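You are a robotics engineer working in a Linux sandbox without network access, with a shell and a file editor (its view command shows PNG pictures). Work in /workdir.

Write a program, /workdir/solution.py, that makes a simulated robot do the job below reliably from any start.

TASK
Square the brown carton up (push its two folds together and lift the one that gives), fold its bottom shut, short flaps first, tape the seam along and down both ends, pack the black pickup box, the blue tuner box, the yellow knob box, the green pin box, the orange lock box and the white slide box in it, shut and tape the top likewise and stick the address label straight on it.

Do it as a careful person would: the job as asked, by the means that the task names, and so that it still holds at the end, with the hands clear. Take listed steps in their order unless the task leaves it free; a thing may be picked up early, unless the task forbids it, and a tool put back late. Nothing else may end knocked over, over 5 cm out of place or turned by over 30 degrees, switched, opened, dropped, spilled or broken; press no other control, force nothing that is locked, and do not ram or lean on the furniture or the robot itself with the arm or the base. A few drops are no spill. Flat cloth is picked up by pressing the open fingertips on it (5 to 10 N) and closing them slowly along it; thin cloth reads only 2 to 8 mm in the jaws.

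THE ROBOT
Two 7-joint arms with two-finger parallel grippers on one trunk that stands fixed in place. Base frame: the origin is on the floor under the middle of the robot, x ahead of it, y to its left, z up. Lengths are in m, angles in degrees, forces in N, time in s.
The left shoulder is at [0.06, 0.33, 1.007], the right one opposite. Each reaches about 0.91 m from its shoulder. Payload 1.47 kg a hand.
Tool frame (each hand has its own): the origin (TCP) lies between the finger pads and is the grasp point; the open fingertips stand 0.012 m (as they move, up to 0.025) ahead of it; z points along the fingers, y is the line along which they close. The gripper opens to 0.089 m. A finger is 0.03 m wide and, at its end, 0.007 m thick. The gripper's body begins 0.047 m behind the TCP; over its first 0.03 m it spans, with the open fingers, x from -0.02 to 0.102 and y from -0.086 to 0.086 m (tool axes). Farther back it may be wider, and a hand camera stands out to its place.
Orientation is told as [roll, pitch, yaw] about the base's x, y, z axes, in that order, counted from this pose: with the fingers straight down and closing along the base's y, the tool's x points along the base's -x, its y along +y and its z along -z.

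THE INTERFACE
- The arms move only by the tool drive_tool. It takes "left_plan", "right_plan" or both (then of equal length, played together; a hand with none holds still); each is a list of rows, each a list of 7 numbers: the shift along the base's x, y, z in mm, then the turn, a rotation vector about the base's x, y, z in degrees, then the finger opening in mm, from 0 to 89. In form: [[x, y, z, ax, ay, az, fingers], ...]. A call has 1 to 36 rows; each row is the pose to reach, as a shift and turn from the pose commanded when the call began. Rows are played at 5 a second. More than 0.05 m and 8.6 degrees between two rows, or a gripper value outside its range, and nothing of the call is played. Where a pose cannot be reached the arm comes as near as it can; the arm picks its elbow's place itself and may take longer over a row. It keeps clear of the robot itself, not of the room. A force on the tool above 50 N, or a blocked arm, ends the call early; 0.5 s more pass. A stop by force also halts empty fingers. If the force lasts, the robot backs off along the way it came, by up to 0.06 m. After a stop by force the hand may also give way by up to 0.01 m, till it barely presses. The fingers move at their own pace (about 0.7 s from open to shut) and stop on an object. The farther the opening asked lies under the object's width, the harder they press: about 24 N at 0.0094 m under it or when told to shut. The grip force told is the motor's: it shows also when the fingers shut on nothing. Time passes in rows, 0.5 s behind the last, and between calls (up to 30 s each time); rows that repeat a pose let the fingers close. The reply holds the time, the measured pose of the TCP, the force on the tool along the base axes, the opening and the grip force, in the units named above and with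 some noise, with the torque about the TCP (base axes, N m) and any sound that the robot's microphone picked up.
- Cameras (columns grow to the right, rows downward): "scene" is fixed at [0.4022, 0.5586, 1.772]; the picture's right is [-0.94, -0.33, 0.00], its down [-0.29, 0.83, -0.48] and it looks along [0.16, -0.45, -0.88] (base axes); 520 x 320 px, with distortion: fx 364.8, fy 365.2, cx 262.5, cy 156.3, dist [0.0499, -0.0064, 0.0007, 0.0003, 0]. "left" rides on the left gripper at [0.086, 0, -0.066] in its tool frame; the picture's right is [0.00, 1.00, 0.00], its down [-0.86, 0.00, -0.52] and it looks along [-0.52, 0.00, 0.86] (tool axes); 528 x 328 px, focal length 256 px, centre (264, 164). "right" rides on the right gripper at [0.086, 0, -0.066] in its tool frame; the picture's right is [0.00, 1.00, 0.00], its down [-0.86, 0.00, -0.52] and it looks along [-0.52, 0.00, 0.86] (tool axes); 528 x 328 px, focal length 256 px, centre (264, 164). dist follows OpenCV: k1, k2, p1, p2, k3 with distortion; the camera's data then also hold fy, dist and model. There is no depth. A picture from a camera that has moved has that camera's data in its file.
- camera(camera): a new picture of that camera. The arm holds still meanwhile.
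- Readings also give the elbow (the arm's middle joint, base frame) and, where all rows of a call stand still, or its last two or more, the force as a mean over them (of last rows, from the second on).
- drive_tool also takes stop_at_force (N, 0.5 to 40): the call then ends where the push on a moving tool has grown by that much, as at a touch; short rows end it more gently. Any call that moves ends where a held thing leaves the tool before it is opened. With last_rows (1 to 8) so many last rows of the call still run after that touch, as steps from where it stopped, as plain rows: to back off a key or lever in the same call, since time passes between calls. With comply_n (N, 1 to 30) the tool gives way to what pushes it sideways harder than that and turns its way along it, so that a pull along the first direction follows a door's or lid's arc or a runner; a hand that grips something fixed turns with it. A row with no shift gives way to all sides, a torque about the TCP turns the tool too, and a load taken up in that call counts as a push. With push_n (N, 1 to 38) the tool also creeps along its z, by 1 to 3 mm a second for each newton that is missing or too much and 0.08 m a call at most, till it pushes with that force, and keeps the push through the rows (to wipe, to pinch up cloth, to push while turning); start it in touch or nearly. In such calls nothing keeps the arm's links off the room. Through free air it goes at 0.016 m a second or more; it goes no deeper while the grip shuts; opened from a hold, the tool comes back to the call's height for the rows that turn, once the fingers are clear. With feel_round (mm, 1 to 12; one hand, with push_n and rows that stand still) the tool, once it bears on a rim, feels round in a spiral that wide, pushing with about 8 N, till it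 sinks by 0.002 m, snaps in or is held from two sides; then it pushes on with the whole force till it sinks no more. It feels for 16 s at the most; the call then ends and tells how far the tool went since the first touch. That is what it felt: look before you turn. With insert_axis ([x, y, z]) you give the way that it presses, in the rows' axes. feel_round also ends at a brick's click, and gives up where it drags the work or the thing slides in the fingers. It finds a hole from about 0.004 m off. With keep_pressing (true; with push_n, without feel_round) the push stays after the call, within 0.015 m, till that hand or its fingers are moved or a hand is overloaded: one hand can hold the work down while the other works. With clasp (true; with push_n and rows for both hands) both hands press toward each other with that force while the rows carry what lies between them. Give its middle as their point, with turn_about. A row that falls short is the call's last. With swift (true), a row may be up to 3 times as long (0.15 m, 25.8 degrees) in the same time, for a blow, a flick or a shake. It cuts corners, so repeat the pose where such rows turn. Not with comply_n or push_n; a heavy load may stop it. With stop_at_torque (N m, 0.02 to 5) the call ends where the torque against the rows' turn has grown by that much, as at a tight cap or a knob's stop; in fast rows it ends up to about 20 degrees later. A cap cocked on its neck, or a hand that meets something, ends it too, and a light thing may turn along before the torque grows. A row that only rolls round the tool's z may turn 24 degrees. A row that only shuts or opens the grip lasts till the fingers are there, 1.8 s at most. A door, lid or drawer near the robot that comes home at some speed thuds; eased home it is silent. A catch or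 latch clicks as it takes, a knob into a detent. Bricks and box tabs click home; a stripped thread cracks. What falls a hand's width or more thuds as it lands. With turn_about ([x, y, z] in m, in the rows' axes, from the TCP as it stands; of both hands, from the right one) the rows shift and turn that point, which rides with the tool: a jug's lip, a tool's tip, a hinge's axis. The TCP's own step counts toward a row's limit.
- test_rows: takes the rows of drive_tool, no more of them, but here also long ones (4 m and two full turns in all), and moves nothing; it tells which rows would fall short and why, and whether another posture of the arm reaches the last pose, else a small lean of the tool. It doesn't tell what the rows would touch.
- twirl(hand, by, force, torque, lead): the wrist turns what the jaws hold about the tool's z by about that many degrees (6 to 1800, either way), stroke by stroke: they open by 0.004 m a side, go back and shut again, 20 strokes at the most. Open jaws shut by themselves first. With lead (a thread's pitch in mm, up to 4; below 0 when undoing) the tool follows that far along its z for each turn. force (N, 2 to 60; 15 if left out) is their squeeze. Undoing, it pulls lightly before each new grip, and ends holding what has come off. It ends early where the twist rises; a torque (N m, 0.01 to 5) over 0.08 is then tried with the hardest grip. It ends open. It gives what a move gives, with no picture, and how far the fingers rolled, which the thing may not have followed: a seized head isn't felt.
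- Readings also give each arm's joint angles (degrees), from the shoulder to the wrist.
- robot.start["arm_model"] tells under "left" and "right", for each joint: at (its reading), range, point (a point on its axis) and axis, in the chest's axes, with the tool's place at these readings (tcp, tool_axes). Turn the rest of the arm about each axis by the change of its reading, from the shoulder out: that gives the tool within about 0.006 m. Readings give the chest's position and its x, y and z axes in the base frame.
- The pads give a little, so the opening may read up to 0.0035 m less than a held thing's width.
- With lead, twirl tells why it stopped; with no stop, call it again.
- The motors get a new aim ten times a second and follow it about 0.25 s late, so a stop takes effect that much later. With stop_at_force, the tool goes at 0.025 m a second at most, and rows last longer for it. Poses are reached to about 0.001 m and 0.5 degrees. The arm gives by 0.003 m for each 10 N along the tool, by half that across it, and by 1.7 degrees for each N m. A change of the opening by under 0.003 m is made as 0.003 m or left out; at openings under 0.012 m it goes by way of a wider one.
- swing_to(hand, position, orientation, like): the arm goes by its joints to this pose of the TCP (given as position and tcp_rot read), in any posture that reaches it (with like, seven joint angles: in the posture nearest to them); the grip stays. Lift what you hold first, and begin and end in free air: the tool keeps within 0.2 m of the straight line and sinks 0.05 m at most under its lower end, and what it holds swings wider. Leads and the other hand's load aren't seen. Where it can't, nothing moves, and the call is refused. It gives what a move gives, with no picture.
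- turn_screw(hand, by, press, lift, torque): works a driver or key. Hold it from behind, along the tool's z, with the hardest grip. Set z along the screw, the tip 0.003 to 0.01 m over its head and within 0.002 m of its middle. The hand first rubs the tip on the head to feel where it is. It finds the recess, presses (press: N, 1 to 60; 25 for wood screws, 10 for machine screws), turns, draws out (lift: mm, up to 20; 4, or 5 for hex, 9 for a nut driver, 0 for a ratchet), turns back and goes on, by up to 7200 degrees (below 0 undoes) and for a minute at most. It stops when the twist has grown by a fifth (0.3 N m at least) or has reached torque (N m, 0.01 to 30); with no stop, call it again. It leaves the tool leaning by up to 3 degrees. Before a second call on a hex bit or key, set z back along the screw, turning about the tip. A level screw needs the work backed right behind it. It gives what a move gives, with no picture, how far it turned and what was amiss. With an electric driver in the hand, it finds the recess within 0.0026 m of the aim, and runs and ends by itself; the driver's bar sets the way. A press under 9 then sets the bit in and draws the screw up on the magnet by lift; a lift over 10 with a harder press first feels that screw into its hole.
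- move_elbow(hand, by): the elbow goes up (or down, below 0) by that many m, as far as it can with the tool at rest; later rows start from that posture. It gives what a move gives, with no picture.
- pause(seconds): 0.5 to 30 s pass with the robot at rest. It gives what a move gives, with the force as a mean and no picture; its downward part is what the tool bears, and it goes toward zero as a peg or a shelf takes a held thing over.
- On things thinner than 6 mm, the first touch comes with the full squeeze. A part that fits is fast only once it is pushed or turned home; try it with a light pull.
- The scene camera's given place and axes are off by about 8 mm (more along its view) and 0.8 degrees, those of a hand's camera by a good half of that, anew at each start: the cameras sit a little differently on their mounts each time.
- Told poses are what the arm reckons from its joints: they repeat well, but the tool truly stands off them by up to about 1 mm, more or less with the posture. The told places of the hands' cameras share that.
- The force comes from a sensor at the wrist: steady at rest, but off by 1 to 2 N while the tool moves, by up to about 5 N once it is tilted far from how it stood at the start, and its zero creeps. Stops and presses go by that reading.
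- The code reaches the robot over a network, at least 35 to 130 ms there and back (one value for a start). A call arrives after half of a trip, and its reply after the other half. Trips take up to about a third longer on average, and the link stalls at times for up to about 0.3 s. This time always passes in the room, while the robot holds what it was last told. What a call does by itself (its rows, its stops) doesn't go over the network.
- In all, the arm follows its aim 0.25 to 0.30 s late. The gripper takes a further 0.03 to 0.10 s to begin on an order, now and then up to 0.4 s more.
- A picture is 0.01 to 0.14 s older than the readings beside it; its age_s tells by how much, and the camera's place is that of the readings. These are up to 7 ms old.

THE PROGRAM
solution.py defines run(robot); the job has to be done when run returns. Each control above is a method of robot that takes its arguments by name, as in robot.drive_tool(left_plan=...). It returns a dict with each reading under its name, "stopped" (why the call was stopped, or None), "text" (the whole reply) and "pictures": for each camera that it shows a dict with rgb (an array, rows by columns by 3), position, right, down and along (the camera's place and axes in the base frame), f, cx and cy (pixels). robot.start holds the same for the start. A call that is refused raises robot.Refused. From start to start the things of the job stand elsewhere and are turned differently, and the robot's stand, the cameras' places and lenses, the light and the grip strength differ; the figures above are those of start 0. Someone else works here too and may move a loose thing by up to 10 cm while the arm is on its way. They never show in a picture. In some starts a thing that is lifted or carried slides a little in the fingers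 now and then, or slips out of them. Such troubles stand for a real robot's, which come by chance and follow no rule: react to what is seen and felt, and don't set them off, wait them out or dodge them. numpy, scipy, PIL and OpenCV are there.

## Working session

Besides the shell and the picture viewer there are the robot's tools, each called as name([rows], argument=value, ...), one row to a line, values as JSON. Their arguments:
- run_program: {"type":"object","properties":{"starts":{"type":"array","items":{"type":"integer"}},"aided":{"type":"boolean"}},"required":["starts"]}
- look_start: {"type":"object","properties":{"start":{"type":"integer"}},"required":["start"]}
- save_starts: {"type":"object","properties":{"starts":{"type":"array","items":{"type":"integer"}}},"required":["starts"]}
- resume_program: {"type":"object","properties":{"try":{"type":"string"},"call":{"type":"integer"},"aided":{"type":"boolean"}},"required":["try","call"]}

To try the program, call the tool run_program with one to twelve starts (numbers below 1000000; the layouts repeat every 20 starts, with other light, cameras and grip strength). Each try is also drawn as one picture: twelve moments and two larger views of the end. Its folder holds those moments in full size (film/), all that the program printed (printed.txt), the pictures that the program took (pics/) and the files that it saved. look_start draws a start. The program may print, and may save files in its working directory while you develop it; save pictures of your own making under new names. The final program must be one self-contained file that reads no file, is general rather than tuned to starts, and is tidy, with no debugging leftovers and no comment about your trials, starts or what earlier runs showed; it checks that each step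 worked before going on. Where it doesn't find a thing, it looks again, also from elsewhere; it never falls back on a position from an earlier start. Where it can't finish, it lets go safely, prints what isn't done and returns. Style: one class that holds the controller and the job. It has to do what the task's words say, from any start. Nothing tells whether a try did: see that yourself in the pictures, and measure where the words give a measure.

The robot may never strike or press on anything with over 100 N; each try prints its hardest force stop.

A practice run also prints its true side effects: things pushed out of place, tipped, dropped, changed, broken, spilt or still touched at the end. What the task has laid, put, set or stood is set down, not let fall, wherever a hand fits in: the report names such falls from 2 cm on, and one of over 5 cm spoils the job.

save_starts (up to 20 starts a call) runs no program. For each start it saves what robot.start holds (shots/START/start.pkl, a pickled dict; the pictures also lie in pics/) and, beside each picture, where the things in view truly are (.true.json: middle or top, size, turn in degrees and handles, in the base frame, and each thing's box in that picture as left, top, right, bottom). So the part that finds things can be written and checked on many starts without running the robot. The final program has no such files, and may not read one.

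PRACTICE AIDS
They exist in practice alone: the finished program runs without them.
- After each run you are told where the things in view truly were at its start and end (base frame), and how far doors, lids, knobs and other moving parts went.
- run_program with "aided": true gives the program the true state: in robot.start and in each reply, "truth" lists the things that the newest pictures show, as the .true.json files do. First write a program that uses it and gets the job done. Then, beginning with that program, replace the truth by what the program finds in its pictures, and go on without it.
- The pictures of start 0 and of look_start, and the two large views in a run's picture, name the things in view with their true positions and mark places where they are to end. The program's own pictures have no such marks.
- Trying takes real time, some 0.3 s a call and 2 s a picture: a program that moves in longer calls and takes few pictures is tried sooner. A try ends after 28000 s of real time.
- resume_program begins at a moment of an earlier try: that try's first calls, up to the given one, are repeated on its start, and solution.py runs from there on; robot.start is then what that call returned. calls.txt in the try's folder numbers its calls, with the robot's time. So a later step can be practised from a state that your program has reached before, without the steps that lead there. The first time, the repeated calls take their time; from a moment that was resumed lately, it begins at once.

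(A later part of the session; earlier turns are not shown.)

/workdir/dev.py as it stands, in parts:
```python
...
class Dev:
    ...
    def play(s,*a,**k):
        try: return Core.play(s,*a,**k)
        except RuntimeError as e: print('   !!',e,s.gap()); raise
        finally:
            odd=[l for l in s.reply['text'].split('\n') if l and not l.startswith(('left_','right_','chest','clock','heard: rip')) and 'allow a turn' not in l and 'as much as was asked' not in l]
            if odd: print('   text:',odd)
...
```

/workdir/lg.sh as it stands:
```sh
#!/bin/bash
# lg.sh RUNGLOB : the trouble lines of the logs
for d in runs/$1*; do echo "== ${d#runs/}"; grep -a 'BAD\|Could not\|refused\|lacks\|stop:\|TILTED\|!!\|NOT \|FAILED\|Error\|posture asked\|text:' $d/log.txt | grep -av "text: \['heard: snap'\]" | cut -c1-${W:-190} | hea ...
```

run_program(starts=[44,34,41,47,40,49,51,53], aided=true)

```text
start 44: the program ran to its end; ended at 306 s after 233 calls; force stops 0; side effects: none; picture: runs/090_start44/film.png
truly, at the start (base frame, m): brown carton middle [0.415, -0.218, 0.852], turned -70.0 degrees; black pickup box middle [0.377, 0.11, 0.866], turned 156.0 degrees; brown carton inside top [0.378, -0.232, 0.923], turned -70.0 degrees; blue tuner box middle [0.533, -0.01, 0.865], turned 62.0 degrees; yellow knob box middle [0.433, 0.01, 0.863], turned -52.0 degrees; green pin box middle [0.353, -0.003, 0.861], turned 13.0 degrees; orange lock box middle [0.408, 0.211, 0.863], turned -30.0 degrees; white slide box middle [0.505, 0.215, 0.865], turned 128.0 degrees; address label middle [0.62, -0.111, 0.932], turned -90.0 degrees; brown carton left bottom flap middle [0.33, -0.212, 0.858], turned to 0.0 degrees (shut 90.0, open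 0.0); brown carton front bottom flap middle [0.338, -0.247, 0.852], turned to 0.0 degrees (shut 90.0, open 0.0); brown carton left wall middle [0.403, -0.185, 0.858], turned to 2.0 degrees (shut 90.0, open 0.0); brown carton back bottom flap middle [0.387, -0.378, 0.861], turned to 0.0 degrees (shut 90.0, open 0.0); brown carton back wall middle [0.463, -0.35, 0.861], turned to 178.0 degrees (shut 90.0, open 0.0); brown carton left top flap middle [0.475, -0.159, 0.858], turned to 0.0 degrees (shut 90.0, open 0.0); brown carton front top flap middle [0.491, -0.19, 0.852], turned to 0.0 degrees (shut 90.0, open 0.0)
truly, at the end (base frame, m): black pickup box middle [0.377, 0.11, 0.866], turned 156.0 degrees; brown carton inside top [0.378, -0.226, 0.923], turned -71.0 degrees; blue tuner box middle [0.533, -0.01, 0.865], turned 62.0 degrees; yellow knob box middle [0.433, 0.01, 0.863], turned -52.0 degrees; green pin box middle [0.353, -0.003, 0.861], turned 13.0 degrees; orange lock box middle [0.408, 0.211, 0.863], turned -30.0 degrees; white slide box middle [0.505, 0.215, 0.865], turned 128.0 degrees; address label middle [0.62, -0.111, 0.932], turned -90.0 degrees; brown carton back bottom flap middle [0.376, -0.349, 0.935], turned to 0.0 degrees (shut 90.0, open 0.0); brown carton right bottom flap middle [0.396, -0.393, 0.892], turned to -0.0 degrees (shut 90.0, open 0.0); brown carton back wall middle [0.453, -0.322, 0.935], turned to 145.3 degrees (shut 90.0, open 0.0); red tape gun middle [0.49, -0.583, 0.879], turned 3.0 degrees; brown carton back top flap middle [0.53, -0.295, 0.935], turned to 0.0 degrees (shut 90.0, open 0.0); brown carton right top flap middle [0.542, -0.343, 0.892], turned to -0.0 degrees (shut 90.0, open 0.0); brown carton left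 bottom flap middle [0.327, -0.193, 0.895], turned to 0.0 degrees (shut 90.0, open 0.0); brown carton front bottom flap middle [0.339, -0.24, 0.852], turned to 0.4 degrees (shut 90.0, open 0.0)
truly, parts that move: brown carton left bottom flap turns from 90 (shut) to 0 (open) degrees: 0 at the start, 0 to 0 on the way, 0 at the end; brown carton front bottom flap turns from 90 (shut) to 0 (open) degrees: 0 at the start, 0 to 0.4 on the way, 0.4 at the end; brown carton left wall turns from 90 (shut) to 0 (open) degrees: 2 at the start, 2 to 103.8 on the way, 34.7 at the end; brown carton back bottom flap turns from 90 (shut) to 0 (open) degrees: 0 at the start, 0 to 0 on the way, 0 at the end; brown carton back wall turns from 90 (shut) to 0 (open) degrees: 178 at the start, 76.2 to 178 on the way, 145.3 at the end; brown carton left top flap turns from 90 (shut) to 0 (open) degrees: 0 at the start, 0 to 0 on the way, 0 at the end; brown carton front top flap turns from 90 (shut) to 0 (open) degrees: 0 at the start, 0 to 0 on the way, 0 at the end; brown carton back top flap turns from 90 (shut) to 0 (open) degrees: 0 at the start, 0 to 0 on the way, 0 at the end
gave up at stand it up mishaps 3 call 233 t=306 real 324 cpu 50

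start 34: the program ran to its end; ended at 1776 s after 1179 calls; force stops 1, the hardest at 50 N; side effects: none; picture: runs/090_start34/film.png
truly, at the start (base frame, m): brown carton middle [0.464, -0.237, 0.852], turned -79.0 degrees; black pickup box middle [0.36, -0.028, 0.866], turned -79.0 degrees; brown carton inside top [0.425, -0.244, 0.923], turned -79.0 degrees; blue tuner box middle [0.362, 0.112, 0.865], turned -70.0 degrees; yellow knob box middle [0.375, 0.217, 0.863], turned 93.0 degrees; green pin box middle [0.451, 0.009, 0.861], turned 152.0 degrees; orange lock box middle [0.543, 0.042, 0.863], turned -96.0 degrees; white slide box middle [0.478, 0.148, 0.865], turned 162.0 degrees; address label middle [0.62, -0.111, 0.932], turned -90.0 degrees; brown carton left bottom flap middle [0.381, -0.217, 0.858], turned to 0.0 degrees (shut 90.0, open 0.0); brown carton front bottom flap middle [0.384, -0.252, 0.852], turned to 0.0 degrees (shut 90.0, open 0.0); brown carton left wall middle [0.457, -0.203, 0.858], turned to 2.0 degrees (shut 90.0, open 0.0); brown carton back bottom flap middle [0.41, -0.39, 0.861], turned to 0.0 degrees (shut 90.0, open 0.0); brown carton left top flap middle [0.533, -0.188, 0.858], turned to 0.0 degrees (shut 90.0, open 0.0); brown carton back wall middle [0.49, -0.375, 0.861], turned to 178.0 degrees (shut 90.0, open 0.0); brown carton front top flap middle [0.544, -0.222, 0.852], turned to 0.0 degrees (shut 90.0, open 0.0)
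truly, at the end (base frame, m): brown carton middle [0.537, -0.279, 0.897], turned -70.0 degrees; address label middle [0.443, -0.313, 0.945], turned 20.0 degrees; brown carton back top flap middle [0.436, -0.317, 0.943], turned to 90.1 degrees (shut 90.0, open 0.0); brown carton right top flap middle [0.494, -0.371, 0.939], turned to 89.8 degrees (shut 90.0, open 0.0); brown carton back wall middle [0.402, -0.329, 0.897], turned to 90.3 degrees (shut 90.0, open 0.0); brown carton right wall middle [0.506, -0.405, 0.897], turned to 89.7 degrees (shut 90.0, open 0.0); red tape gun middle [0.471, -0.574, 0.879], turned -5.0 degrees; brown carton front top flap middle [0.503, -0.292, 0.943], turned to 90.0 degrees (shut 90.0, open 0.0); brown carton left top flap middle [0.445, -0.238, 0.939], turned to 89.8 degrees (shut 90.0, open 0.0); brown carton left wall middle [0.433, -0.204, 0.897], turned to 89.7 degrees (shut 90.0, open 0.0)
truly, parts that move: brown carton left bottom flap turns from 90 (shut) to 0 (open) degrees: 0 at the start, 0 to 146 on the way, 89.7 at the end; brown carton front bottom flap turns from 90 (shut) to 0 (open) degrees: 0 at the start, 0 to 90.3 on the way, 90 at the end; brown carton left wall turns from 90 (shut) to 0 (open) degrees: 2 at the start, 2 to 135 on the way, 89.7 at the end; brown carton back bottom flap turns from 90 (shut) to 0 (open) degrees: 0 at the start, -2.4 to 90.3 on the way, 90 at the end; brown carton left top flap turns from 90 (shut) to 0 (open) degrees: 0 at the start, 0 to 143 on the way, 89.8 at the end; brown carton back wall turns from 90 (shut) to 0 (open) degrees: 178 at the start, 45 to 178 on the way, 90.3 at the end; brown carton front top flap turns from 90 (shut) to 0 (open) degrees: 0 at the start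, -77.1 to 90.3 on the way, 90 at the end; brown carton back top flap turns from 90 (shut) to 0 (open) degrees: 0 at the start, -80 to 90.3 on the way, 90.1 at the end
finished mishaps 6 call 1179 t=1776 real 1530 cpu 101

start 41: the program ran to its end; ended at 401 s after 257 calls; force stops 2, the hardest at 54 N; side effects: none; picture: runs/090_start41/film.png
truly, at the start (base frame, m): brown carton middle [0.585, -0.18, 0.852], turned -55.0 degrees; black pickup box middle [0.667, 0.249, 0.866], turned -176.0 degrees; brown carton inside top [0.553, -0.203, 0.923], turned -55.0 degrees; blue tuner box middle [0.564, 0.252, 0.865], turned 126.0 degrees; yellow knob box middle [0.51, 0.008, 0.863], turned -25.0 degrees; green pin box middle [0.479, 0.237, 0.861], turned 81.0 degrees; orange lock box middle [0.631, 0.015, 0.863], turned -90.0 degrees; white slide box middle [0.594, 0.112, 0.865], turned 179.0 degrees; address label middle [0.77, -0.061, 0.932], turned -90.0 degrees; brown carton left bottom flap middle [0.502, -0.195, 0.858], turned to 0.0 degrees (shut 90.0, open 0.0); brown carton front bottom flap middle [0.518, -0.226, 0.852], turned to 0.0 degrees (shut 90.0, open 0.0); brown carton left wall middle [0.565, -0.151, 0.858], turned to 2.0 degrees (shut 90.0, open 0.0); brown carton left top flap middle [0.629, -0.107, 0.858], turned to 0.0 degrees (shut 90.0, open 0.0); brown carton back bottom flap middle [0.598, -0.342, 0.861], turned to 0.0 degrees (shut 90.0, open 0.0); brown carton front top flap middle [0.652, -0.134, 0.852], turned to 0.0 degrees (shut 90.0, open 0.0); brown carton back wall middle [0.665, -0.295, 0.861], turned to 178.0 degrees (shut 90.0, open 0.0)
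truly, at the end (base frame, m): brown carton middle [0.576, -0.146, 0.965], turned -47.0 degrees; black pickup box middle [0.667, 0.249, 0.866], turned -176.0 degrees; brown carton inside top [0.622, -0.103, 1.017], turned -47.0 degrees; blue tuner box middle [0.564, 0.252, 0.865], turned 126.0 degrees; yellow knob box middle [0.51, 0.008, 0.863], turned -25.0 degrees; green pin box middle [0.479, 0.237, 0.861], turned 81.0 degrees; orange lock box middle [0.632, 0.016, 0.863], turned -89.0 degrees; white slide box middle [0.594, 0.112, 0.865], turned 179.0 degrees; address label middle [0.77, -0.061, 0.933], turned -90.0 degrees
truly, parts that move: brown carton left bottom flap turns from 90 (shut) to 0 (open) degrees: 0 at the start, -0.1 to 131.5 on the way, 79.1 at the end; brown carton front bottom flap turns from 90 (shut) to 0 (open) degrees: 0 at the start, 0 to 31.4 on the way, 14.2 at the end; brown carton left wall turns from 90 (shut) to 0 (open) degrees: 2 at the start, 2 to 135 on the way, 92 at the end; brown carton left top flap turns from 90 (shut) to 0 (open) degrees: 0 at the start, 0 to 0 on the way, 0 at the end; brown carton back bottom flap turns from 90 (shut) to 0 (open) degrees: 0 at the start, -2.7 to 13.9 on the way, 3.8 at the end; brown carton front top flap turns from 90 (shut) to 0 (open) degrees: 0 at the start, -0.3 to 1 on the way, -0.3 at the end; brown carton back wall turns from 90 (shut) to 0 (open) degrees: 178 at the start, 45 to 178 on the way, 88 at the end; brown carton back top flap turns from 90 (shut) to 0 (open) degrees: 0 at the start, 0 to 4 on the way, 1 at the end
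gave up at fold the long bottom flaps mishaps 3 call 257 t=401 real 414 cpu 61

start 47: the program ran to its end; ended at 1412 s after 896 calls; force stops 0; side effects: none; picture: runs/090_start47/film.png
truly, at the start (base frame, m): brown carton middle [0.395, -0.191, 0.852], turned -87.0 degrees; black pickup box middle [0.423, 0.243, 0.866], turned 18.0 degrees; brown carton inside top [0.356, -0.193, 0.923], turned -87.0 degrees; blue tuner box middle [0.434, 0.005, 0.865], turned -100.0 degrees; yellow knob box middle [0.523, 0.013, 0.863], turned -83.0 degrees; green pin box middle [0.455, 0.174, 0.861], turned -3.0 degrees; orange lock box middle [0.391, 0.111, 0.863], turned 15.0 degrees; white slide box middle [0.536, 0.144, 0.865], turned 0.0 degrees; address label middle [0.62, -0.061, 0.932], turned -90.0 degrees; brown carton left bottom flap middle [0.316, -0.159, 0.858], turned to 0.0 degrees (shut 90.0, open 0.0); brown carton front bottom flap middle [0.314, -0.195, 0.852], turned to 0.0 degrees (shut 90.0, open 0.0); brown carton left wall middle [0.394, -0.156, 0.858], turned to 2.0 degrees (shut 90.0, open 0.0); brown carton back bottom flap middle [0.321, -0.334, 0.861], turned to 0.0 degrees (shut 90.0, open 0.0); brown carton back wall middle [0.402, -0.33, 0.861], turned to 178.0 degrees (shut 90.0, open 0.0); brown carton left top flap middle [0.471, -0.152, 0.858], turned to 0.0 degrees (shut 90.0, open 0.0); brown carton right bottom flap middle [0.326, -0.369, 0.854], turned to -0.0 degrees (shut 90.0, open 0.0)
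truly, at the end (base frame, m): brown carton middle [0.515, -0.225, 0.897], turned -72.0 degrees; address label middle [0.418, -0.255, 0.945], turned 18.0 degrees; brown carton right top flap middle [0.469, -0.316, 0.939], turned to 89.8 degrees (shut 90.0, open 0.0); brown carton back top flap middle [0.413, -0.261, 0.943], turned to 90.1 degrees (shut 90.0, open 0.0); brown carton right wall middle [0.481, -0.35, 0.897], turned to 89.1 degrees (shut 90.0, open 0.0); brown carton back wall middle [0.379, -0.272, 0.897], turned to 90.9 degrees (shut 90.0, open 0.0); brown carton front top flap middle [0.481, -0.236, 0.943], turned to 90.0 degrees (shut 90.0, open 0.0); red tape gun middle [0.541, -0.504, 0.879], turned 2.0 degrees; brown carton left top flap middle [0.425, -0.181, 0.939], turned to 89.8 degrees (shut 90.0, open 0.0)
truly, parts that move: brown carton left bottom flap turns from 90 (shut) to 0 (open) degrees: 0 at the start, 0 to 141.5 on the way, 89.7 at the end; brown carton front bottom flap turns from 90 (shut) to 0 (open) degrees: 0 at the start, 0 to 90.3 on the way, 90 at the end; brown carton left wall turns from 90 (shut) to 0 (open) degrees: 2 at the start, 2 to 135 on the way, 89.1 at the end; brown carton back bottom flap turns from 90 (shut) to 0 (open) degrees: 0 at the start, -3 to 90.2 on the way, 90 at the end; brown carton back wall turns from 90 (shut) to 0 (open) degrees: 178 at the start, 45 to 178 on the way, 90.9 at the end; brown carton left top flap turns from 90 (shut) to 0 (open) degrees: 0 at the start, -0.9 to 142.4 on the way, 89.8 at the end; brown carton right bottom flap turns from 90 (shut) to 0 (open) degrees: -0 at the start, -0 to 146.6 on the way, 89.7 at the end; brown carton front top flap turns from 90 (shut)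 to 0 (open) degrees: 0 at the start, -75.8 to 90.3 on the way, 90 at the end
finished mishaps 1 call 896 t=1412 real 1250 cpu 72

start 40: the program ran to its end; ended at 1623 s after 1063 calls; force stops 0; side effects: none; picture: runs/090_start40/film.png
truly, at the start (base frame, m): brown carton middle [0.517, -0.08, 0.852], turned -62.0 degrees; black pickup box middle [0.469, 0.255, 0.866], turned -174.0 degrees; brown carton inside top [0.482, -0.099, 0.923], turned -62.0 degrees; blue tuner box middle [0.467, 0.383, 0.865], turned -179.0 degrees; yellow knob box middle [0.62, 0.334, 0.863], turned 26.0 degrees; green pin box middle [0.602, 0.229, 0.861], turned -17.0 degrees; orange lock box middle [0.621, 0.158, 0.863], turned -105.0 degrees; white slide box middle [0.532, 0.122, 0.865], turned 39.0 degrees; address label middle [0.72, 0.039, 0.932], turned -90.0 degrees; brown carton left bottom flap middle [0.432, -0.086, 0.858], turned to 0.0 degrees (shut 90.0, open 0.0); brown carton front bottom flap middle [0.445, -0.119, 0.852], turned to 0.0 degrees (shut 90.0, open 0.0); brown carton left wall middle [0.5, -0.049, 0.858], turned to 2.0 degrees (shut 90.0, open 0.0); brown carton back bottom flap middle [0.511, -0.242, 0.861], turned to 0.0 degrees (shut 90.0, open 0.0); brown carton right bottom flap middle [0.531, -0.271, 0.854], turned to -0.0 degrees (shut 90.0, open 0.0); brown carton back wall middle [0.583, -0.204, 0.861], turned to 178.0 degrees (shut 90.0, open 0.0); brown carton left top flap middle [0.568, -0.013, 0.858], turned to 0.0 degrees (shut 90.0, open 0.0)
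truly, at the end (base frame, m): brown carton middle [0.605, -0.113, 0.897], turned -65.0 degrees; address label middle [0.513, -0.156, 0.945], turned 26.0 degrees
truly, parts that move: brown carton left bottom flap turns from 90 (shut) to 0 (open) degrees: 0 at the start, -0.4 to 144.8 on the way, 89.7 at the end; brown carton front bottom flap turns from 90 (shut) to 0 (open) degrees: 0 at the start, 0 to 90.3 on the way, 90 at the end; brown carton left wall turns from 90 (shut) to 0 (open) degrees: 2 at the start, 2 to 135 on the way, 89.6 at the end; brown carton back bottom flap turns from 90 (shut) to 0 (open) degrees: 0 at the start, -3.1 to 90.3 on the way, 90 at the end; brown carton right bottom flap turns from 90 (shut) to 0 (open) degrees: -0 at the start, -0 to 146.5 on the way, 89.7 at the end; brown carton back wall turns from 90 (shut) to 0 (open) degrees: 178 at the start, 45 to 178 on the way, 90.4 at the end; brown carton left top flap turns from 90 (shut) to 0 (open) degrees: 0 at the start, 0 to 141.3 on the way, 89.8 at the end; brown carton back top flap turns from 90 (shut) to 0 (open) degrees: 0 at the start, -80.1 to 90.3 on the way, 90.1 at the end
finished mishaps 2 call 1063 t=1623 real 1776 cpu 92

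start 49: the program ran to its end; ended at 1611 s after 1057 calls; force stops 0; side effects: none; picture: runs/090_start49/film.png
truly, at the start (base frame, m): brown carton middle [0.618, -0.158, 0.852], turned -90.0 degrees; black pickup box middle [0.546, 0.061, 0.866], turned -93.0 degrees; brown carton inside top [0.578, -0.158, 0.923], turned -90.0 degrees; blue tuner box middle [0.625, 0.209, 0.865], turned -146.0 degrees; yellow knob box middle [0.64, 0.074, 0.863], turned 94.0 degrees; green pin box middle [0.737, 0.097, 0.861], turned -69.0 degrees; orange lock box middle [0.737, -0.005, 0.863], turned 79.0 degrees; white slide box middle [0.744, 0.24, 0.865], turned 62.0 degrees; address label middle [0.82, -0.061, 0.932], turned -90.0 degrees; brown carton left bottom flap middle [0.541, -0.122, 0.858], turned to 0.0 degrees (shut 90.0, open 0.0); brown carton front bottom flap middle [0.537, -0.157, 0.852], turned to 0.0 degrees (shut 90.0, open 0.0); brown carton back bottom flap middle [0.535, -0.297, 0.861], turned to 0.0 degrees (shut 90.0, open 0.0); brown carton left wall middle [0.618, -0.123, 0.858], turned to 2.0 degrees (shut 90.0, open 0.0)
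truly, at the end (base frame, m): brown carton middle [0.655, -0.214, 0.897], turned -57.0 degrees; address label middle [0.567, -0.269, 0.945], turned 33.0 degrees; brown carton back top flap middle [0.562, -0.27, 0.943], turned to 90.1 degrees (shut 90.0, open 0.0); brown carton back wall middle [0.532, -0.289, 0.897], turned to 88.5 degrees (shut 90.0, open 0.0)
truly, parts that move: brown carton left bottom flap turns from 90 (shut) to 0 (open) degrees: 0 at the start, -0.1 to 144.8 on the way, 89.7 at the end; brown carton front bottom flap turns from 90 (shut) to 0 (open) degrees: 0 at the start, 0 to 90.3 on the way, 90 at the end; brown carton back bottom flap turns from 90 (shut) to 0 (open) degrees: 0 at the start, -1.8 to 90.2 on the way, 90 at the end; brown carton left wall turns from 90 (shut) to 0 (open) degrees: 2 at the start, 2 to 135 on the way, 91.5 at the end; brown carton back wall turns from 90 (shut) to 0 (open) degrees: 178 at the start, 45 to 178 on the way, 88.5 at the end; brown carton left top flap turns from 90 (shut) to 0 (open) degrees: 0 at the start, 0 to 143 on the way, 89.8 at the end; brown carton back top flap turns from 90 (shut) to 0 (open) degrees: 0 at the start, -78.8 to 90.3 on the way, 90.1 at the end; brown carton front top flap turns from 90 (shut) to 0 (open) degrees: 0 at the start, -75.8 to 90.3 on the way, 90.1 at the end
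finished mishaps 4 call 1057 t=1611 real 3554 cpu 90

start 51: the program ran to its end; ended at 668 s after 471 calls; force stops 0; side effects: none; picture: runs/090_start51/film.png
truly, at the start (base frame, m): black pickup box middle [0.533, -0.079, 0.866], turned -76.0 degrees; brown carton inside top [0.571, -0.319, 0.923], turned -73.0 degrees; blue tuner box middle [0.53, 0.041, 0.865], turned 27.0 degrees; yellow knob box middle [0.653, -0.102, 0.863], turned 97.0 degrees; green pin box middle [0.556, 0.145, 0.861], turned -28.0 degrees; orange lock box middle [0.642, 0.131, 0.863], turned -10.0 degrees; white slide box middle [0.684, 0.014, 0.865], turned -92.0 degrees; address label middle [0.77, -0.161, 0.932], turned -90.0 degrees; brown carton left bottom flap middle [0.524, -0.297, 0.858], turned to 0.0 degrees (shut 90.0, open 0.0); brown carton front bottom flap middle [0.531, -0.332, 0.852], turned to 0.0 degrees (shut 90.0, open 0.0); brown carton left wall middle [0.598, -0.274, 0.858], turned to 2.0 degrees (shut 90.0, open 0.0); brown carton back bottom flap middle [0.573, -0.465, 0.861], turned to 0.0 degrees (shut 90.0, open 0.0); brown carton left top flap middle [0.672, -0.251, 0.858], turned to 0.0 degrees (shut 90.0, open 0.0); brown carton right bottom flap middle [0.587, -0.498, 0.854], turned to -0.0 degrees (shut 90.0, open 0.0); brown carton back wall middle [0.65, -0.441, 0.861], turned to 178.0 degrees (shut 90.0, open 0.0); brown carton front top flap middle [0.686, -0.283, 0.852], turned to 0.0 degrees (shut 90.0, open 0.0)
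truly, at the end (base frame, m): brown carton middle [0.495, -0.326, 0.966], turned -60.0 degrees; black pickup box middle [0.533, -0.079, 0.866], turned -76.0 degrees; blue tuner box middle [0.53, 0.041, 0.865], turned 27.0 degrees; yellow knob box middle [0.653, -0.102, 0.863], turned 97.0 degrees; green pin box middle [0.556, 0.145, 0.861], turned -28.0 degrees; orange lock box middle [0.642, 0.131, 0.863], turned -10.0 degrees; white slide box middle [0.684, 0.014, 0.865], turned -92.0 degrees; address label middle [0.77, -0.161, 0.932], turned -90.0 degrees; brown carton front bottom flap middle [0.518, -0.312, 1.036], turned to 47.8 degrees (shut 90.0, open 0.0); brown carton right bottom flap middle [0.595, -0.353, 1.004], turned to 97.1 degrees (shut 90.0, open 0.0); brown carton left bottom flap middle [0.522, -0.23, 1.009], turned to 88.0 degrees (shut 90.0, open 0.0); brown carton right wall middle [0.612, -0.384, 0.966], turned to 88.2 degrees (shut 90.0, open 0.0); brown carton front top flap middle [0.496, -0.325, 0.885], turned to 1.6 degrees (shut 90.0, open 0.0); brown carton back bottom flap middle [0.6, -0.27, 1.037], turned to 46.1 degrees (shut 90.0, open 0.0); brown carton left wall middle [0.505, -0.199, 0.966], turned to 88.2 degrees (shut 90.0, open 0.0)
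truly, parts that move: brown carton left bottom flap turns from 90 (shut) to 0 (open) degrees: 0 at the start, 0 to 134.4 on the way, 88 at the end; brown carton front bottom flap turns from 90 (shut) to 0 (open) degrees: 0 at the start, 0 to 86.4 on the way, 47.8 at the end; brown carton left wall turns from 90 (shut) to 0 (open) degrees: 2 at the start, 2 to 135 on the way, 88.2 at the end; brown carton back bottom flap turns from 90 (shut) to 0 (open) degrees: 0 at the start, -2.5 to 83.5 on the way, 46.1 at the end; brown carton left top flap turns from 90 (shut) to 0 (open) degrees: 0 at the start, -0.3 to 0 on the way, -0.3 at the end; brown carton right bottom flap turns from 90 (shut) to 0 (open) degrees: -0 at the start, -0 to 160.7 on the way, 97.1 at the end; brown carton back wall turns from 90 (shut) to 0 (open) degrees: 178 at the start, 45 to 178 on the way, 91.8 at the end; brown carton front top flap turns from 90 (shut) to 0 (open) degrees: 0 at the start, 0 to 1.6 on the way, 1.6 at the end
gave up at tape the bottom from one end mishaps 3 call 471 t=668 real 612 cpu 92

start 53: the program ran to its end; ended at 635 s after 476 calls; force stops 0; side effects: sh gun on the floor; picture: runs/090_start53/film.png
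truly, at the start (base frame, m): brown carton middle [0.485, -0.227, 0.852], turned -86.0 degrees; black pickup box middle [0.493, -0.022, 0.866], turned -18.0 degrees; brown carton inside top [0.446, -0.23, 0.923], turned -86.0 degrees; blue tuner box middle [0.448, 0.123, 0.865], turned 88.0 degrees; yellow knob box middle [0.587, -0.017, 0.863], turned -55.0 degrees; green pin box middle [0.392, -0.039, 0.861], turned -10.0 degrees; orange lock box middle [0.581, 0.056, 0.863], turned -178.0 degrees; white slide box middle [0.522, 0.17, 0.865], turned 60.0 degrees; address label middle [0.67, -0.111, 0.932], turned -90.0 degrees; brown carton left bottom flap middle [0.406, -0.198, 0.858], turned to 0.0 degrees (shut 90.0, open 0.0); brown carton front bottom flap middle [0.404, -0.233, 0.852], turned to 0.0 degrees (shut 90.0, open 0.0); brown carton left wall middle [0.483, -0.192, 0.858], turned to 2.0 degrees (shut 90.0, open 0.0); brown carton back bottom flap middle [0.414, -0.373, 0.861], turned to 0.0 degrees (shut 90.0, open 0.0); brown carton right bottom flap middle [0.421, -0.407, 0.854], turned to -0.0 degrees (shut 90.0, open 0.0); brown carton back wall middle [0.496, -0.367, 0.861], turned to 178.0 degrees (shut 90.0, open 0.0); brown carton left top flap middle [0.56, -0.187, 0.858], turned to 0.0 degrees (shut 90.0, open 0.0)
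truly, at the end (base frame, m): brown carton middle [0.424, -0.265, 0.966], turned -64.0 degrees; black pickup box middle [0.493, -0.022, 0.866], turned -18.0 degrees; blue tuner box middle [0.448, 0.123, 0.865], turned 88.0 degrees; yellow knob box middle [0.587, -0.017, 0.863], turned -55.0 degrees; green pin box middle [0.392, -0.039, 0.861], turned -10.0 degrees; orange lock box middle [0.581, 0.056, 0.863], turned -178.0 degrees; white slide box middle [0.522, 0.17, 0.865], turned 60.0 degrees; address label middle [0.67, -0.111, 0.932], turned -90.0 degrees; brown carton front bottom flap middle [0.449, -0.253, 1.035], turned to 50.7 degrees (shut 90.0, open 0.0); brown carton right wall middle [0.536, -0.33, 0.966], turned to 89.1 degrees (shut 90.0, open 0.0); brown carton back bottom flap middle [0.529, -0.215, 1.035], turned to 50.6 degrees (shut 90.0, open 0.0); brown carton left bottom flap middle [0.458, -0.17, 1.01], turned to 87.5 degrees (shut 90.0, open 0.0); brown carton front top flap middle [0.425, -0.264, 0.885], turned to 0.8 degrees (shut 90.0, open 0.0); brown carton right top flap middle [0.536, -0.33, 0.889], turned to 0.8 degrees (shut 90.0, open 0.0)
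truly, parts that move: brown carton left bottom flap turns from 90 (shut) to 0 (open) degrees: 0 at the start, 0 to 145.2 on the way, 87.5 at the end; brown carton front bottom flap turns from 90 (shut) to 0 (open) degrees: 0 at the start, 0 to 88.3 on the way, 50.7 at the end; brown carton left wall turns from 90 (shut) to 0 (open) degrees: 2 at the start, 2 to 135 on the way, 89.1 at the end; brown carton back bottom flap turns from 90 (shut) to 0 (open) degrees: 0 at the start, -2.4 to 88.1 on the way, 50.6 at the end; brown carton right bottom flap turns from 90 (shut) to 0 (open) degrees: -0 at the start, -0 to 145.2 on the way, 87.5 at the end; brown carton back wall turns from 90 (shut) to 0 (open) degrees: 178 at the start, 45 to 178 on the way, 90.9 at the end; brown carton left top flap turns from 90 (shut) to 0 (open) degrees: 0 at the start, -0.1 to 0 on the way, -0.1 at the end; brown carton back top flap turns from 90 (shut) to 0 (open) degrees: 0 at the start, 0 to 0.7 on the way, 0.7 at the end
gave up at tape the bottom from one end mishaps 3 call 476 t=635 real 586 cpu 71
```

```bash
cd /workdir; N=22 W=170 ./lg.sh 090
```

```text
== 090_start34
   stop: stopped in row 3 (right hand): the held thing left the tool; the commanded pose is now the measured one {} [0.0, 70.1]
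   !! a move ended early (stopped in row 2 (left hand): the force on the tool passed its limit at 50 N (the readings are from after the stop); the commanded pose is now t
   text: ['stops so far: 1, the hardest at 50 N', 'stopped in row 2 (left hand): the force on the tool passed its limit at 50 N (the readings are from after the stop); th
Could not square the carton up: a move ended early (stopped in row 2 (left hand): the force on the tool passed its limit at 50 N (the readings are from after the stop); t
   text: ['stops so far: 1, the hardest at 50 N']
   text: ['stops so far: 1, the hardest at 50 N']
   text: ['stops so far: 1, the hardest at 50 N']
   text: ['stops so far: 1, the hardest at 50 N']
#130 t=183 BAD d7 carton [0.59 1.  ] [ 480 -296  -80    1   -1   -1   -1    2    1    0] err [ 1 -4  0 -1 -1  0 -1  2] 
   text: ['stops so far: 1, the hardest at 50 N']
   text: ['stops so far: 1, the hardest at 50 N']
   text: ['stops so far: 1, the hardest at 50 N']
   text: ['stops so far: 1, the hardest at 50 N']
   text: ['stops so far: 1, the hardest at 50 N']
   stop: stopped in row 3 (right hand): the held thing left the tool; the commanded pose is now the measured one {} [0.0, 70.1]
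   text: ['stops so far: 1, the hardest at 50 N']
   text: ['stops so far: 1, the hardest at 50 N']
   text: ['stops so far: 1, the hardest at 50 N']
   text: ['stops so far: 1, the hardest at 50 N']
   text: ['stops so far: 1, the hardest at 50 N']
   text: ['stops so far: 1, the hardest at 50 N']
   text: ['stops so far: 1, the hardest at 50 N']
== 090_start40
   posture asked [ 56. -60.  -8. 140.  61. -14. -65.] got [ 54. -60.  -8. 142.  52. -13. -57.]
   stop: stopped in row 3 (right hand): the held thing left the tool; the commanded pose is now the measured one {} [0.0, 69.6]
#140 t=207 BAD d7 there False [  0.38 -14.44  -1.13   0.45   1.36] true off [-1  1  0  0  3 -2 -2  1]
Could not stand it up: the carton is not where it was
#163 t=234 BAD d9 there False [ 0.43 -4.3  -6.03 -0.32  1.92] true off [ 0  0  0  1  3 -1 -1  2]
#402 t=590 BAD d25 there False [ 0.35 16.73 -2.46  1.36 -0.79] true off [ 1 -2  0  0 -1  0 -4  6]
Could not set it upright: the carton is not where it was
#496 t=738 TILTED black pickup box 7
#539 t=820 TILTED blue tuner box 7
== 090_start41
   !! a move ended early (stopped in row 19 (right hand): the force on the tool passed its limit at 54 N (the readings are from after the stop); the commanded pose is now
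   text: ['stops so far: 1, the hardest at 54 N', 'stopped in row 19 (right hand): the force on the tool passed its limit at 54 N (the readings are from after the stop); 
Could not fold the long bottom flaps: a move ended early (stopped in row 19 (right hand): the force on the tool passed its limit at 54 N (the readings are from after the 
   text: ['stops so far: 1, the hardest at 54 N']
   text: ['stops so far: 1, the hardest at 54 N']
   text: ['stops so far: 1, the hardest at 54 N']
#207 t=321 BAD d12 carton [ 0.33 14.    0.19  0.33] [ 602 -118  -46   86   66   97   -4   14    0    0] err [  1  -1   2  -3 -12  -2 -11  10] resid 25
   text: ['stops so far: 1, the hardest at 54 N']
#214 t=333 BAD d13 there False [ 0.2  -1.    0.7   0.39  3.43] true off [ -1   2   1   3  12   2  11 -10]
Could not fold the long bottom flaps: the carton is not where it was
   text: ['stops so far: 1, the hardest at 54 N']
   text: ['stops so far: 1, the hardest at 54 N']
   text: ['stops so far: 1, the hardest at 54 N']
#223 t=344 BAD d14 carton [ 0.3 14.   0.3  0.3] [ 603 -120  -46   85   69   97   -2   20    0    0] err [  2  -3   2  -4 -10  -2 -10  16] resid 25
   text: ['stops so far: 1, the hardest at 54 N']
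#231 t=358 BAD d15 there False [ 0.17 -2.95  6.63 -1.59  3.01] true off [ -1   4   0   4  10   2  10 -16]
   !! a move ended early (stopped in row 18 (right hand): the force on the tool passed its limit at 53 N (the readings are from after the stop); the commanded pose is now
   text: ['stops so far: 2, the hardest at 54 N', 'stopped in row 18 (right hand): the force on the tool passed its limit at 53 N (the readings are from after the stop); 
Could not fold the long bottom flaps: a move ended early (stopped in row 18 (right hand): the force on the tool passed its limit at 53 N (the readings are from after the 
   text: ['stops so far: 2, the hardest at 54 N']
   text: ['stops so far: 2, the hardest at 54 N']
   text: ['stops so far: 2, the hardest at 54 N']
== 090_start44
   refused left [  47.   31.   47.  113. -101.   93.   51.] it found no way there; nothing moved
   refused left [  44.   46.   56.  114. -129.  104.   42.] it found no way there; nothing moved
   travel lacks 20 mm
   refused left [  44.   46.   56.  114. -129.  104.   42.] it found no way there; nothing moved
   refused left [  58.   36.   38.  113. -119.   93.   48.] it found no way there; nothing moved
   travel lacks 20 mm
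   refused left [  58.   36.   38.  113. -119.   93.   48.] it found no way there; nothing moved
   travel lacks 20 mm
   refused left [  58.   36.   38.  113. -119.   93.   48.] it found no way there; nothing moved
Could not stand it up: the arms cannot reach the work
#143 t=207 BAD d7 carton [0.54 1.  ] [ 435 -266  -71   36    0    3  -12    1    1    0] err [  0   2   0   1   0   3 -12   1] 
   refused left [ 48.  27.  47. 116. -98.  90.  33.] it found no way there; nothing moved
   refused left [  44.   46.   56.  114. -129.  104.   42.] it found no way there; nothing moved
   travel lacks 20 mm
   refused left [  44.   46.   56.  114. -129.  104.   42.] it found no way there; nothing moved
   refused left [  58.   36.   38.  113. -119.   93.   48.] it found no way there; nothing moved
   travel lacks 20 mm
   refused left [  58.   36.   38.  113. -119.   93.   48.] it found no way there; nothing moved
   travel lacks 20 mm
   refused left [  58.   36.   38.  113. -119.   93.   48.] it found no way there; nothing moved
   refused left [  33.   63.   72.  116. -148.  116.   30.] it found no way there; nothing moved
   travel lacks 20 mm
== 090_start47
#483 t=768 TILTED black pickup box 8
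#512 t=819 TILTED blue tuner box 8
Could not put the tape gun back: a swing ended early (stopped (right hand): the held thing left the tool; the commanded pose is now the measured one)
== 090_start49
#61 t=71 BAD d1 carton [0.5 1. ] [ 617 -228  -88    3    1   -1    4    4    1    0] err [-1  0  3  1  1  0  4  4] 
#70 t=104 BAD d2 carton [0.63 1.  ] [ 618 -233  -90    2   -3    1    2   -2    1    0] err [ 0 -5  0  0 -3  0  2 -2] 
#111 t=170 BAD d5 there False [ 0.44 -6.78  2.38  1.43  1.71] true off [ 0  3  0  1  3 -5  4  4]
Could not stand it up: the carton is not where it was
#136 t=200 BAD d7 there False [ 0.44 -9.08  1.67  0.8   1.43] true off [ 0  3  0  0  1 -5  5  3]
   posture asked [ 43. -51.  -9. 116. -28.  74.  91.] got [ 84. -27. -27.  81. 135. -88. -77.]
Could not tape the bottom from one end: the tape gun has slid in the fingers
#491 t=746 TILTED black pickup box 6
#511 t=774 BAD d38 is_at blue False BAD [ 0.    0.13  2.64 20.64] err [54.8 77.   0. ] 3.4 at [0.625 0.209] 34
Could not pack the blue box: the blue box is not where it was
   text: ['left hand out of reach, approached as far as the arm can: row 5 (row 5: the arm is stretched; short by 0.014 m and 0.0 degrees)']
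#556 t=850 TILTED blue tuner box 7
[19,64 d5 5N] [-6,64 d5 5N] [-32,64 d5 6N] [-58,64 d5 6N] [-83,64 d5 6N] [-109,64 d5 6N] Could not tape the top to the other end: the hand finds nothing to press on
   posture asked [  4.  43.  33.  82.  47. -18. -83.] got [  5.  42.  30.  84.  40. -18. -74.]
== 090_start51
#54 t=62 BAD d1 gun [0.77] err [-0.9  5.   0. ] 0.1 at [ 0.682 -0.618] -4
Could not tape the bottom from one end: a swing ended early (stopped (right hand): the held thing left the tool; the commanded pose is now the measured one)
#260 t=397 BAD d19 gun [0.16] NONE 
#266 t=404 BAD d20 gun [0.13] NONE 
#317 t=461 BAD d21 gun [0.16] NONE 
Could not tape the bottom from one end: the tape gun is nowhere to be seen
#329 t=482 BAD d23 gun [0.16] NONE 
#336 t=490 BAD d24 gun [0.13] NONE 
#391 t=555 BAD d25 gun [0.17] NONE 
Could not tape the bottom from one end: the tape gun is nowhere to be seen
#403 t=576 BAD d27 gun [0.16] NONE 
#410 t=584 BAD d28 gun [0.12] NONE 
#465 t=649 BAD d29 gun [0.16] NONE 
Could not tape the bottom from one end: the tape gun is nowhere to be seen
== 090_start53
   stop: stopped in row 3 (right hand): the held thing left the tool; the commanded pose is now the measured one {} [0.0, 68.8]
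#124 t=180 BAD d6 carton [0.55 1.   0.24 0.55] [ 481 -282  -86   36  -16    1   -1   -1    1    0] err [  0   1  -1   1 -16   1   0  -1] 
   travel lacks 7 mm
   stop: stopped in row 5 (right hand): the held thing left the tool; the commanded pose is now the measured one {'right': 11.0} [38.4, 0.0]
   !! a thing slipped out of the fingers q [10.0, 16.0, 45.0, 101.0, -5.0, 38.0, -13.0] [16.0, -21.0, -28.0, 119.0, 21.0, 46.0, 132.0] gap 149 balls 20,23
Could not tape the bottom from one end: a thing slipped out of the fingers
#263 t=386 BAD d19 gun [0] NONE 
#270 t=394 BAD d20 gun [0] NONE 
#323 t=452 BAD d21 gun [0.19] NONE 
Could not tape the bottom from one end: the tape gun is nowhere to be seen
#335 t=468 BAD d23 gun [0] NONE 
#343 t=477 BAD d24 gun [0] NONE 
#396 t=536 BAD d25 gun [0.1] NONE 
Could not tape the bottom from one end: the tape gun is nowhere to be seen
#408 t=553 BAD d27 gun [0] NONE 
#416 t=561 BAD d28 gun [0] NONE 
   posture asked [ 55. -60.  -8. 140.  61. -14. -65.] got [ 54. -60.  -8. 142.  52. -13. -56.]
#470 t=620 BAD d29 gun [0.11] NONE 
Could not tape the bottom from one end: the tape gun is nowhere to be seen
```

View /workdir/runs/090_start47/film.png

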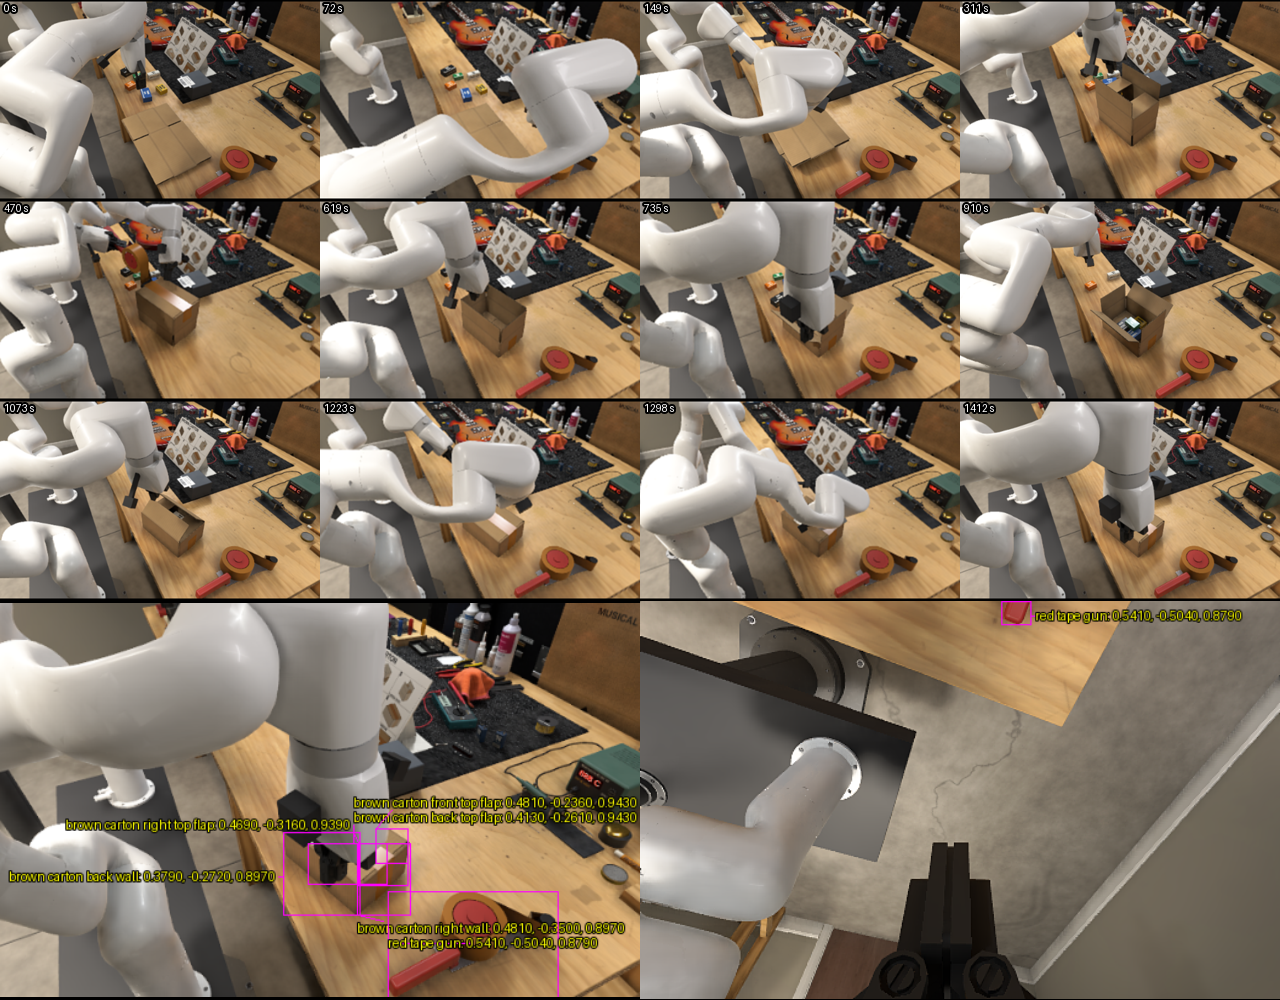

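```bash
cd /workdir && sed -i "s/'heard: rip'))/'heard: rip','stops so far'))/" dev.py && sed -i "s/| grep -av \"text: /| grep -av 'stops so far[^,]*, the hardest at [0-9]* N.\\\\]' | grep -av \"text: /" lg.sh && tail -12 runs/090_start47/log.txt | cut -c1-250; tail -8 runs/090_start47/calls.txt | cut -c1-200; N=30 W=170 ./lg.sh 090_start34
```

```text
#768 t=1226  d59 carton [0.51 1.  ] [ 447 -248  -71   91   90   90   90   90    0    1] err [0 1 0 0 0 0 0 0] 
#768 t=1226 STEP 22 stick the label on
   look: [(25, 50, -90), (25, 50, 0)] cost 0.7 L 0.3 R 0.3 gap 249
#775 t=1232  d60 label [0.86 0.75] err [-1.3  1.1 -0.4] 0.5 at [ 0.619 -0.06 ] 0
   fetch_label: [(0, 0, 1)] cost 0.8 L 0.0 R 0.7 gap 57
[-0.2  4.6] w0.4 [0.9 4.1] w0.4    lay_label: [0, (50, 1)] cost 3.9 L 0.6 R 0.7 gap 15
   look: [(25, 50, -90), (25, 50, 180)] cost 0.9 L 0.5 R 0.4 gap 185
#827 t=1313  d61 carton [0.47 1.  ] [ 447 -248  -71   91   90   90   90   90    0    1] err [0 1 0 0 0 0 0 0] 
#827 t=1313 STEP 23 smooth the label
   smooth_label: [(0, 1)] cost 0.4 L 0.0 R 0.4 gap 76
#888 t=1398 STEP 99 clear the hands
#896 t=1412 finished
889 1400.0 s drive_tool
890 1402.1 s drive_tool
891 1404.3 s swing_to
892 1405.7 s swing_to
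893 1407.2 s swing_to
894 1409.4 s swing_to
895 1410.8 s swing_to
896 1412.1 s swing_to
== 090_start34
   stop: stopped in row 3 (right hand): the held thing left the tool; the commanded pose is now the measured one {} [0.0, 70.1]
   !! a move ended early (stopped in row 2 (left hand): the force on the tool passed its limit at 50 N (the readings are from after the stop); the commanded pose is now t
   text: ['stops so far: 1, the hardest at 50 N', 'stopped in row 2 (left hand): the force on the tool passed its limit at 50 N (the readings are from after the stop); th
Could not square the carton up: a move ended early (stopped in row 2 (left hand): the force on the tool passed its limit at 50 N (the readings are from after the stop); t
#130 t=183 BAD d7 carton [0.59 1.  ] [ 480 -296  -80    1   -1   -1   -1    2    1    0] err [ 1 -4  0 -1 -1  0 -1  2] 
   stop: stopped in row 3 (right hand): the held thing left the tool; the commanded pose is now the measured one {} [0.0, 70.1]
   travel lacks 5 mm
Could not tape the bottom from one end: the tape gun has slid in the fingers
Could not tape the bottom from one end: the tape gun has slid in the fingers
Could not tape the bottom from one end: the tape gun has slid in the fingers
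[30,64 d6 7N*]    stop: stopped in row 3 (left hand): the held thing left the tool; the commanded pose is now the measured one {'right': 11.05} [39.699999999999996, 22.1]
#600 t=865 BAD d49 there False [ 0.34 18.55 -5.45 -0.12 -2.93] true off [ 1 -1  0  1 -3 -1 -6  5]
Could not set it upright: the carton is not where it was
#628 t=903 BAD d51 there False [ 0.33 19.01 -5.05 -0.39 -0.96] true off [ 1 -2  0  0 -4  1 -6  4]
#707 t=1037 TILTED black pickup box 7
Could not pack the blue box: the box is not between the fingers 68.5
#761 t=1124 TILTED blue tuner box 7
```

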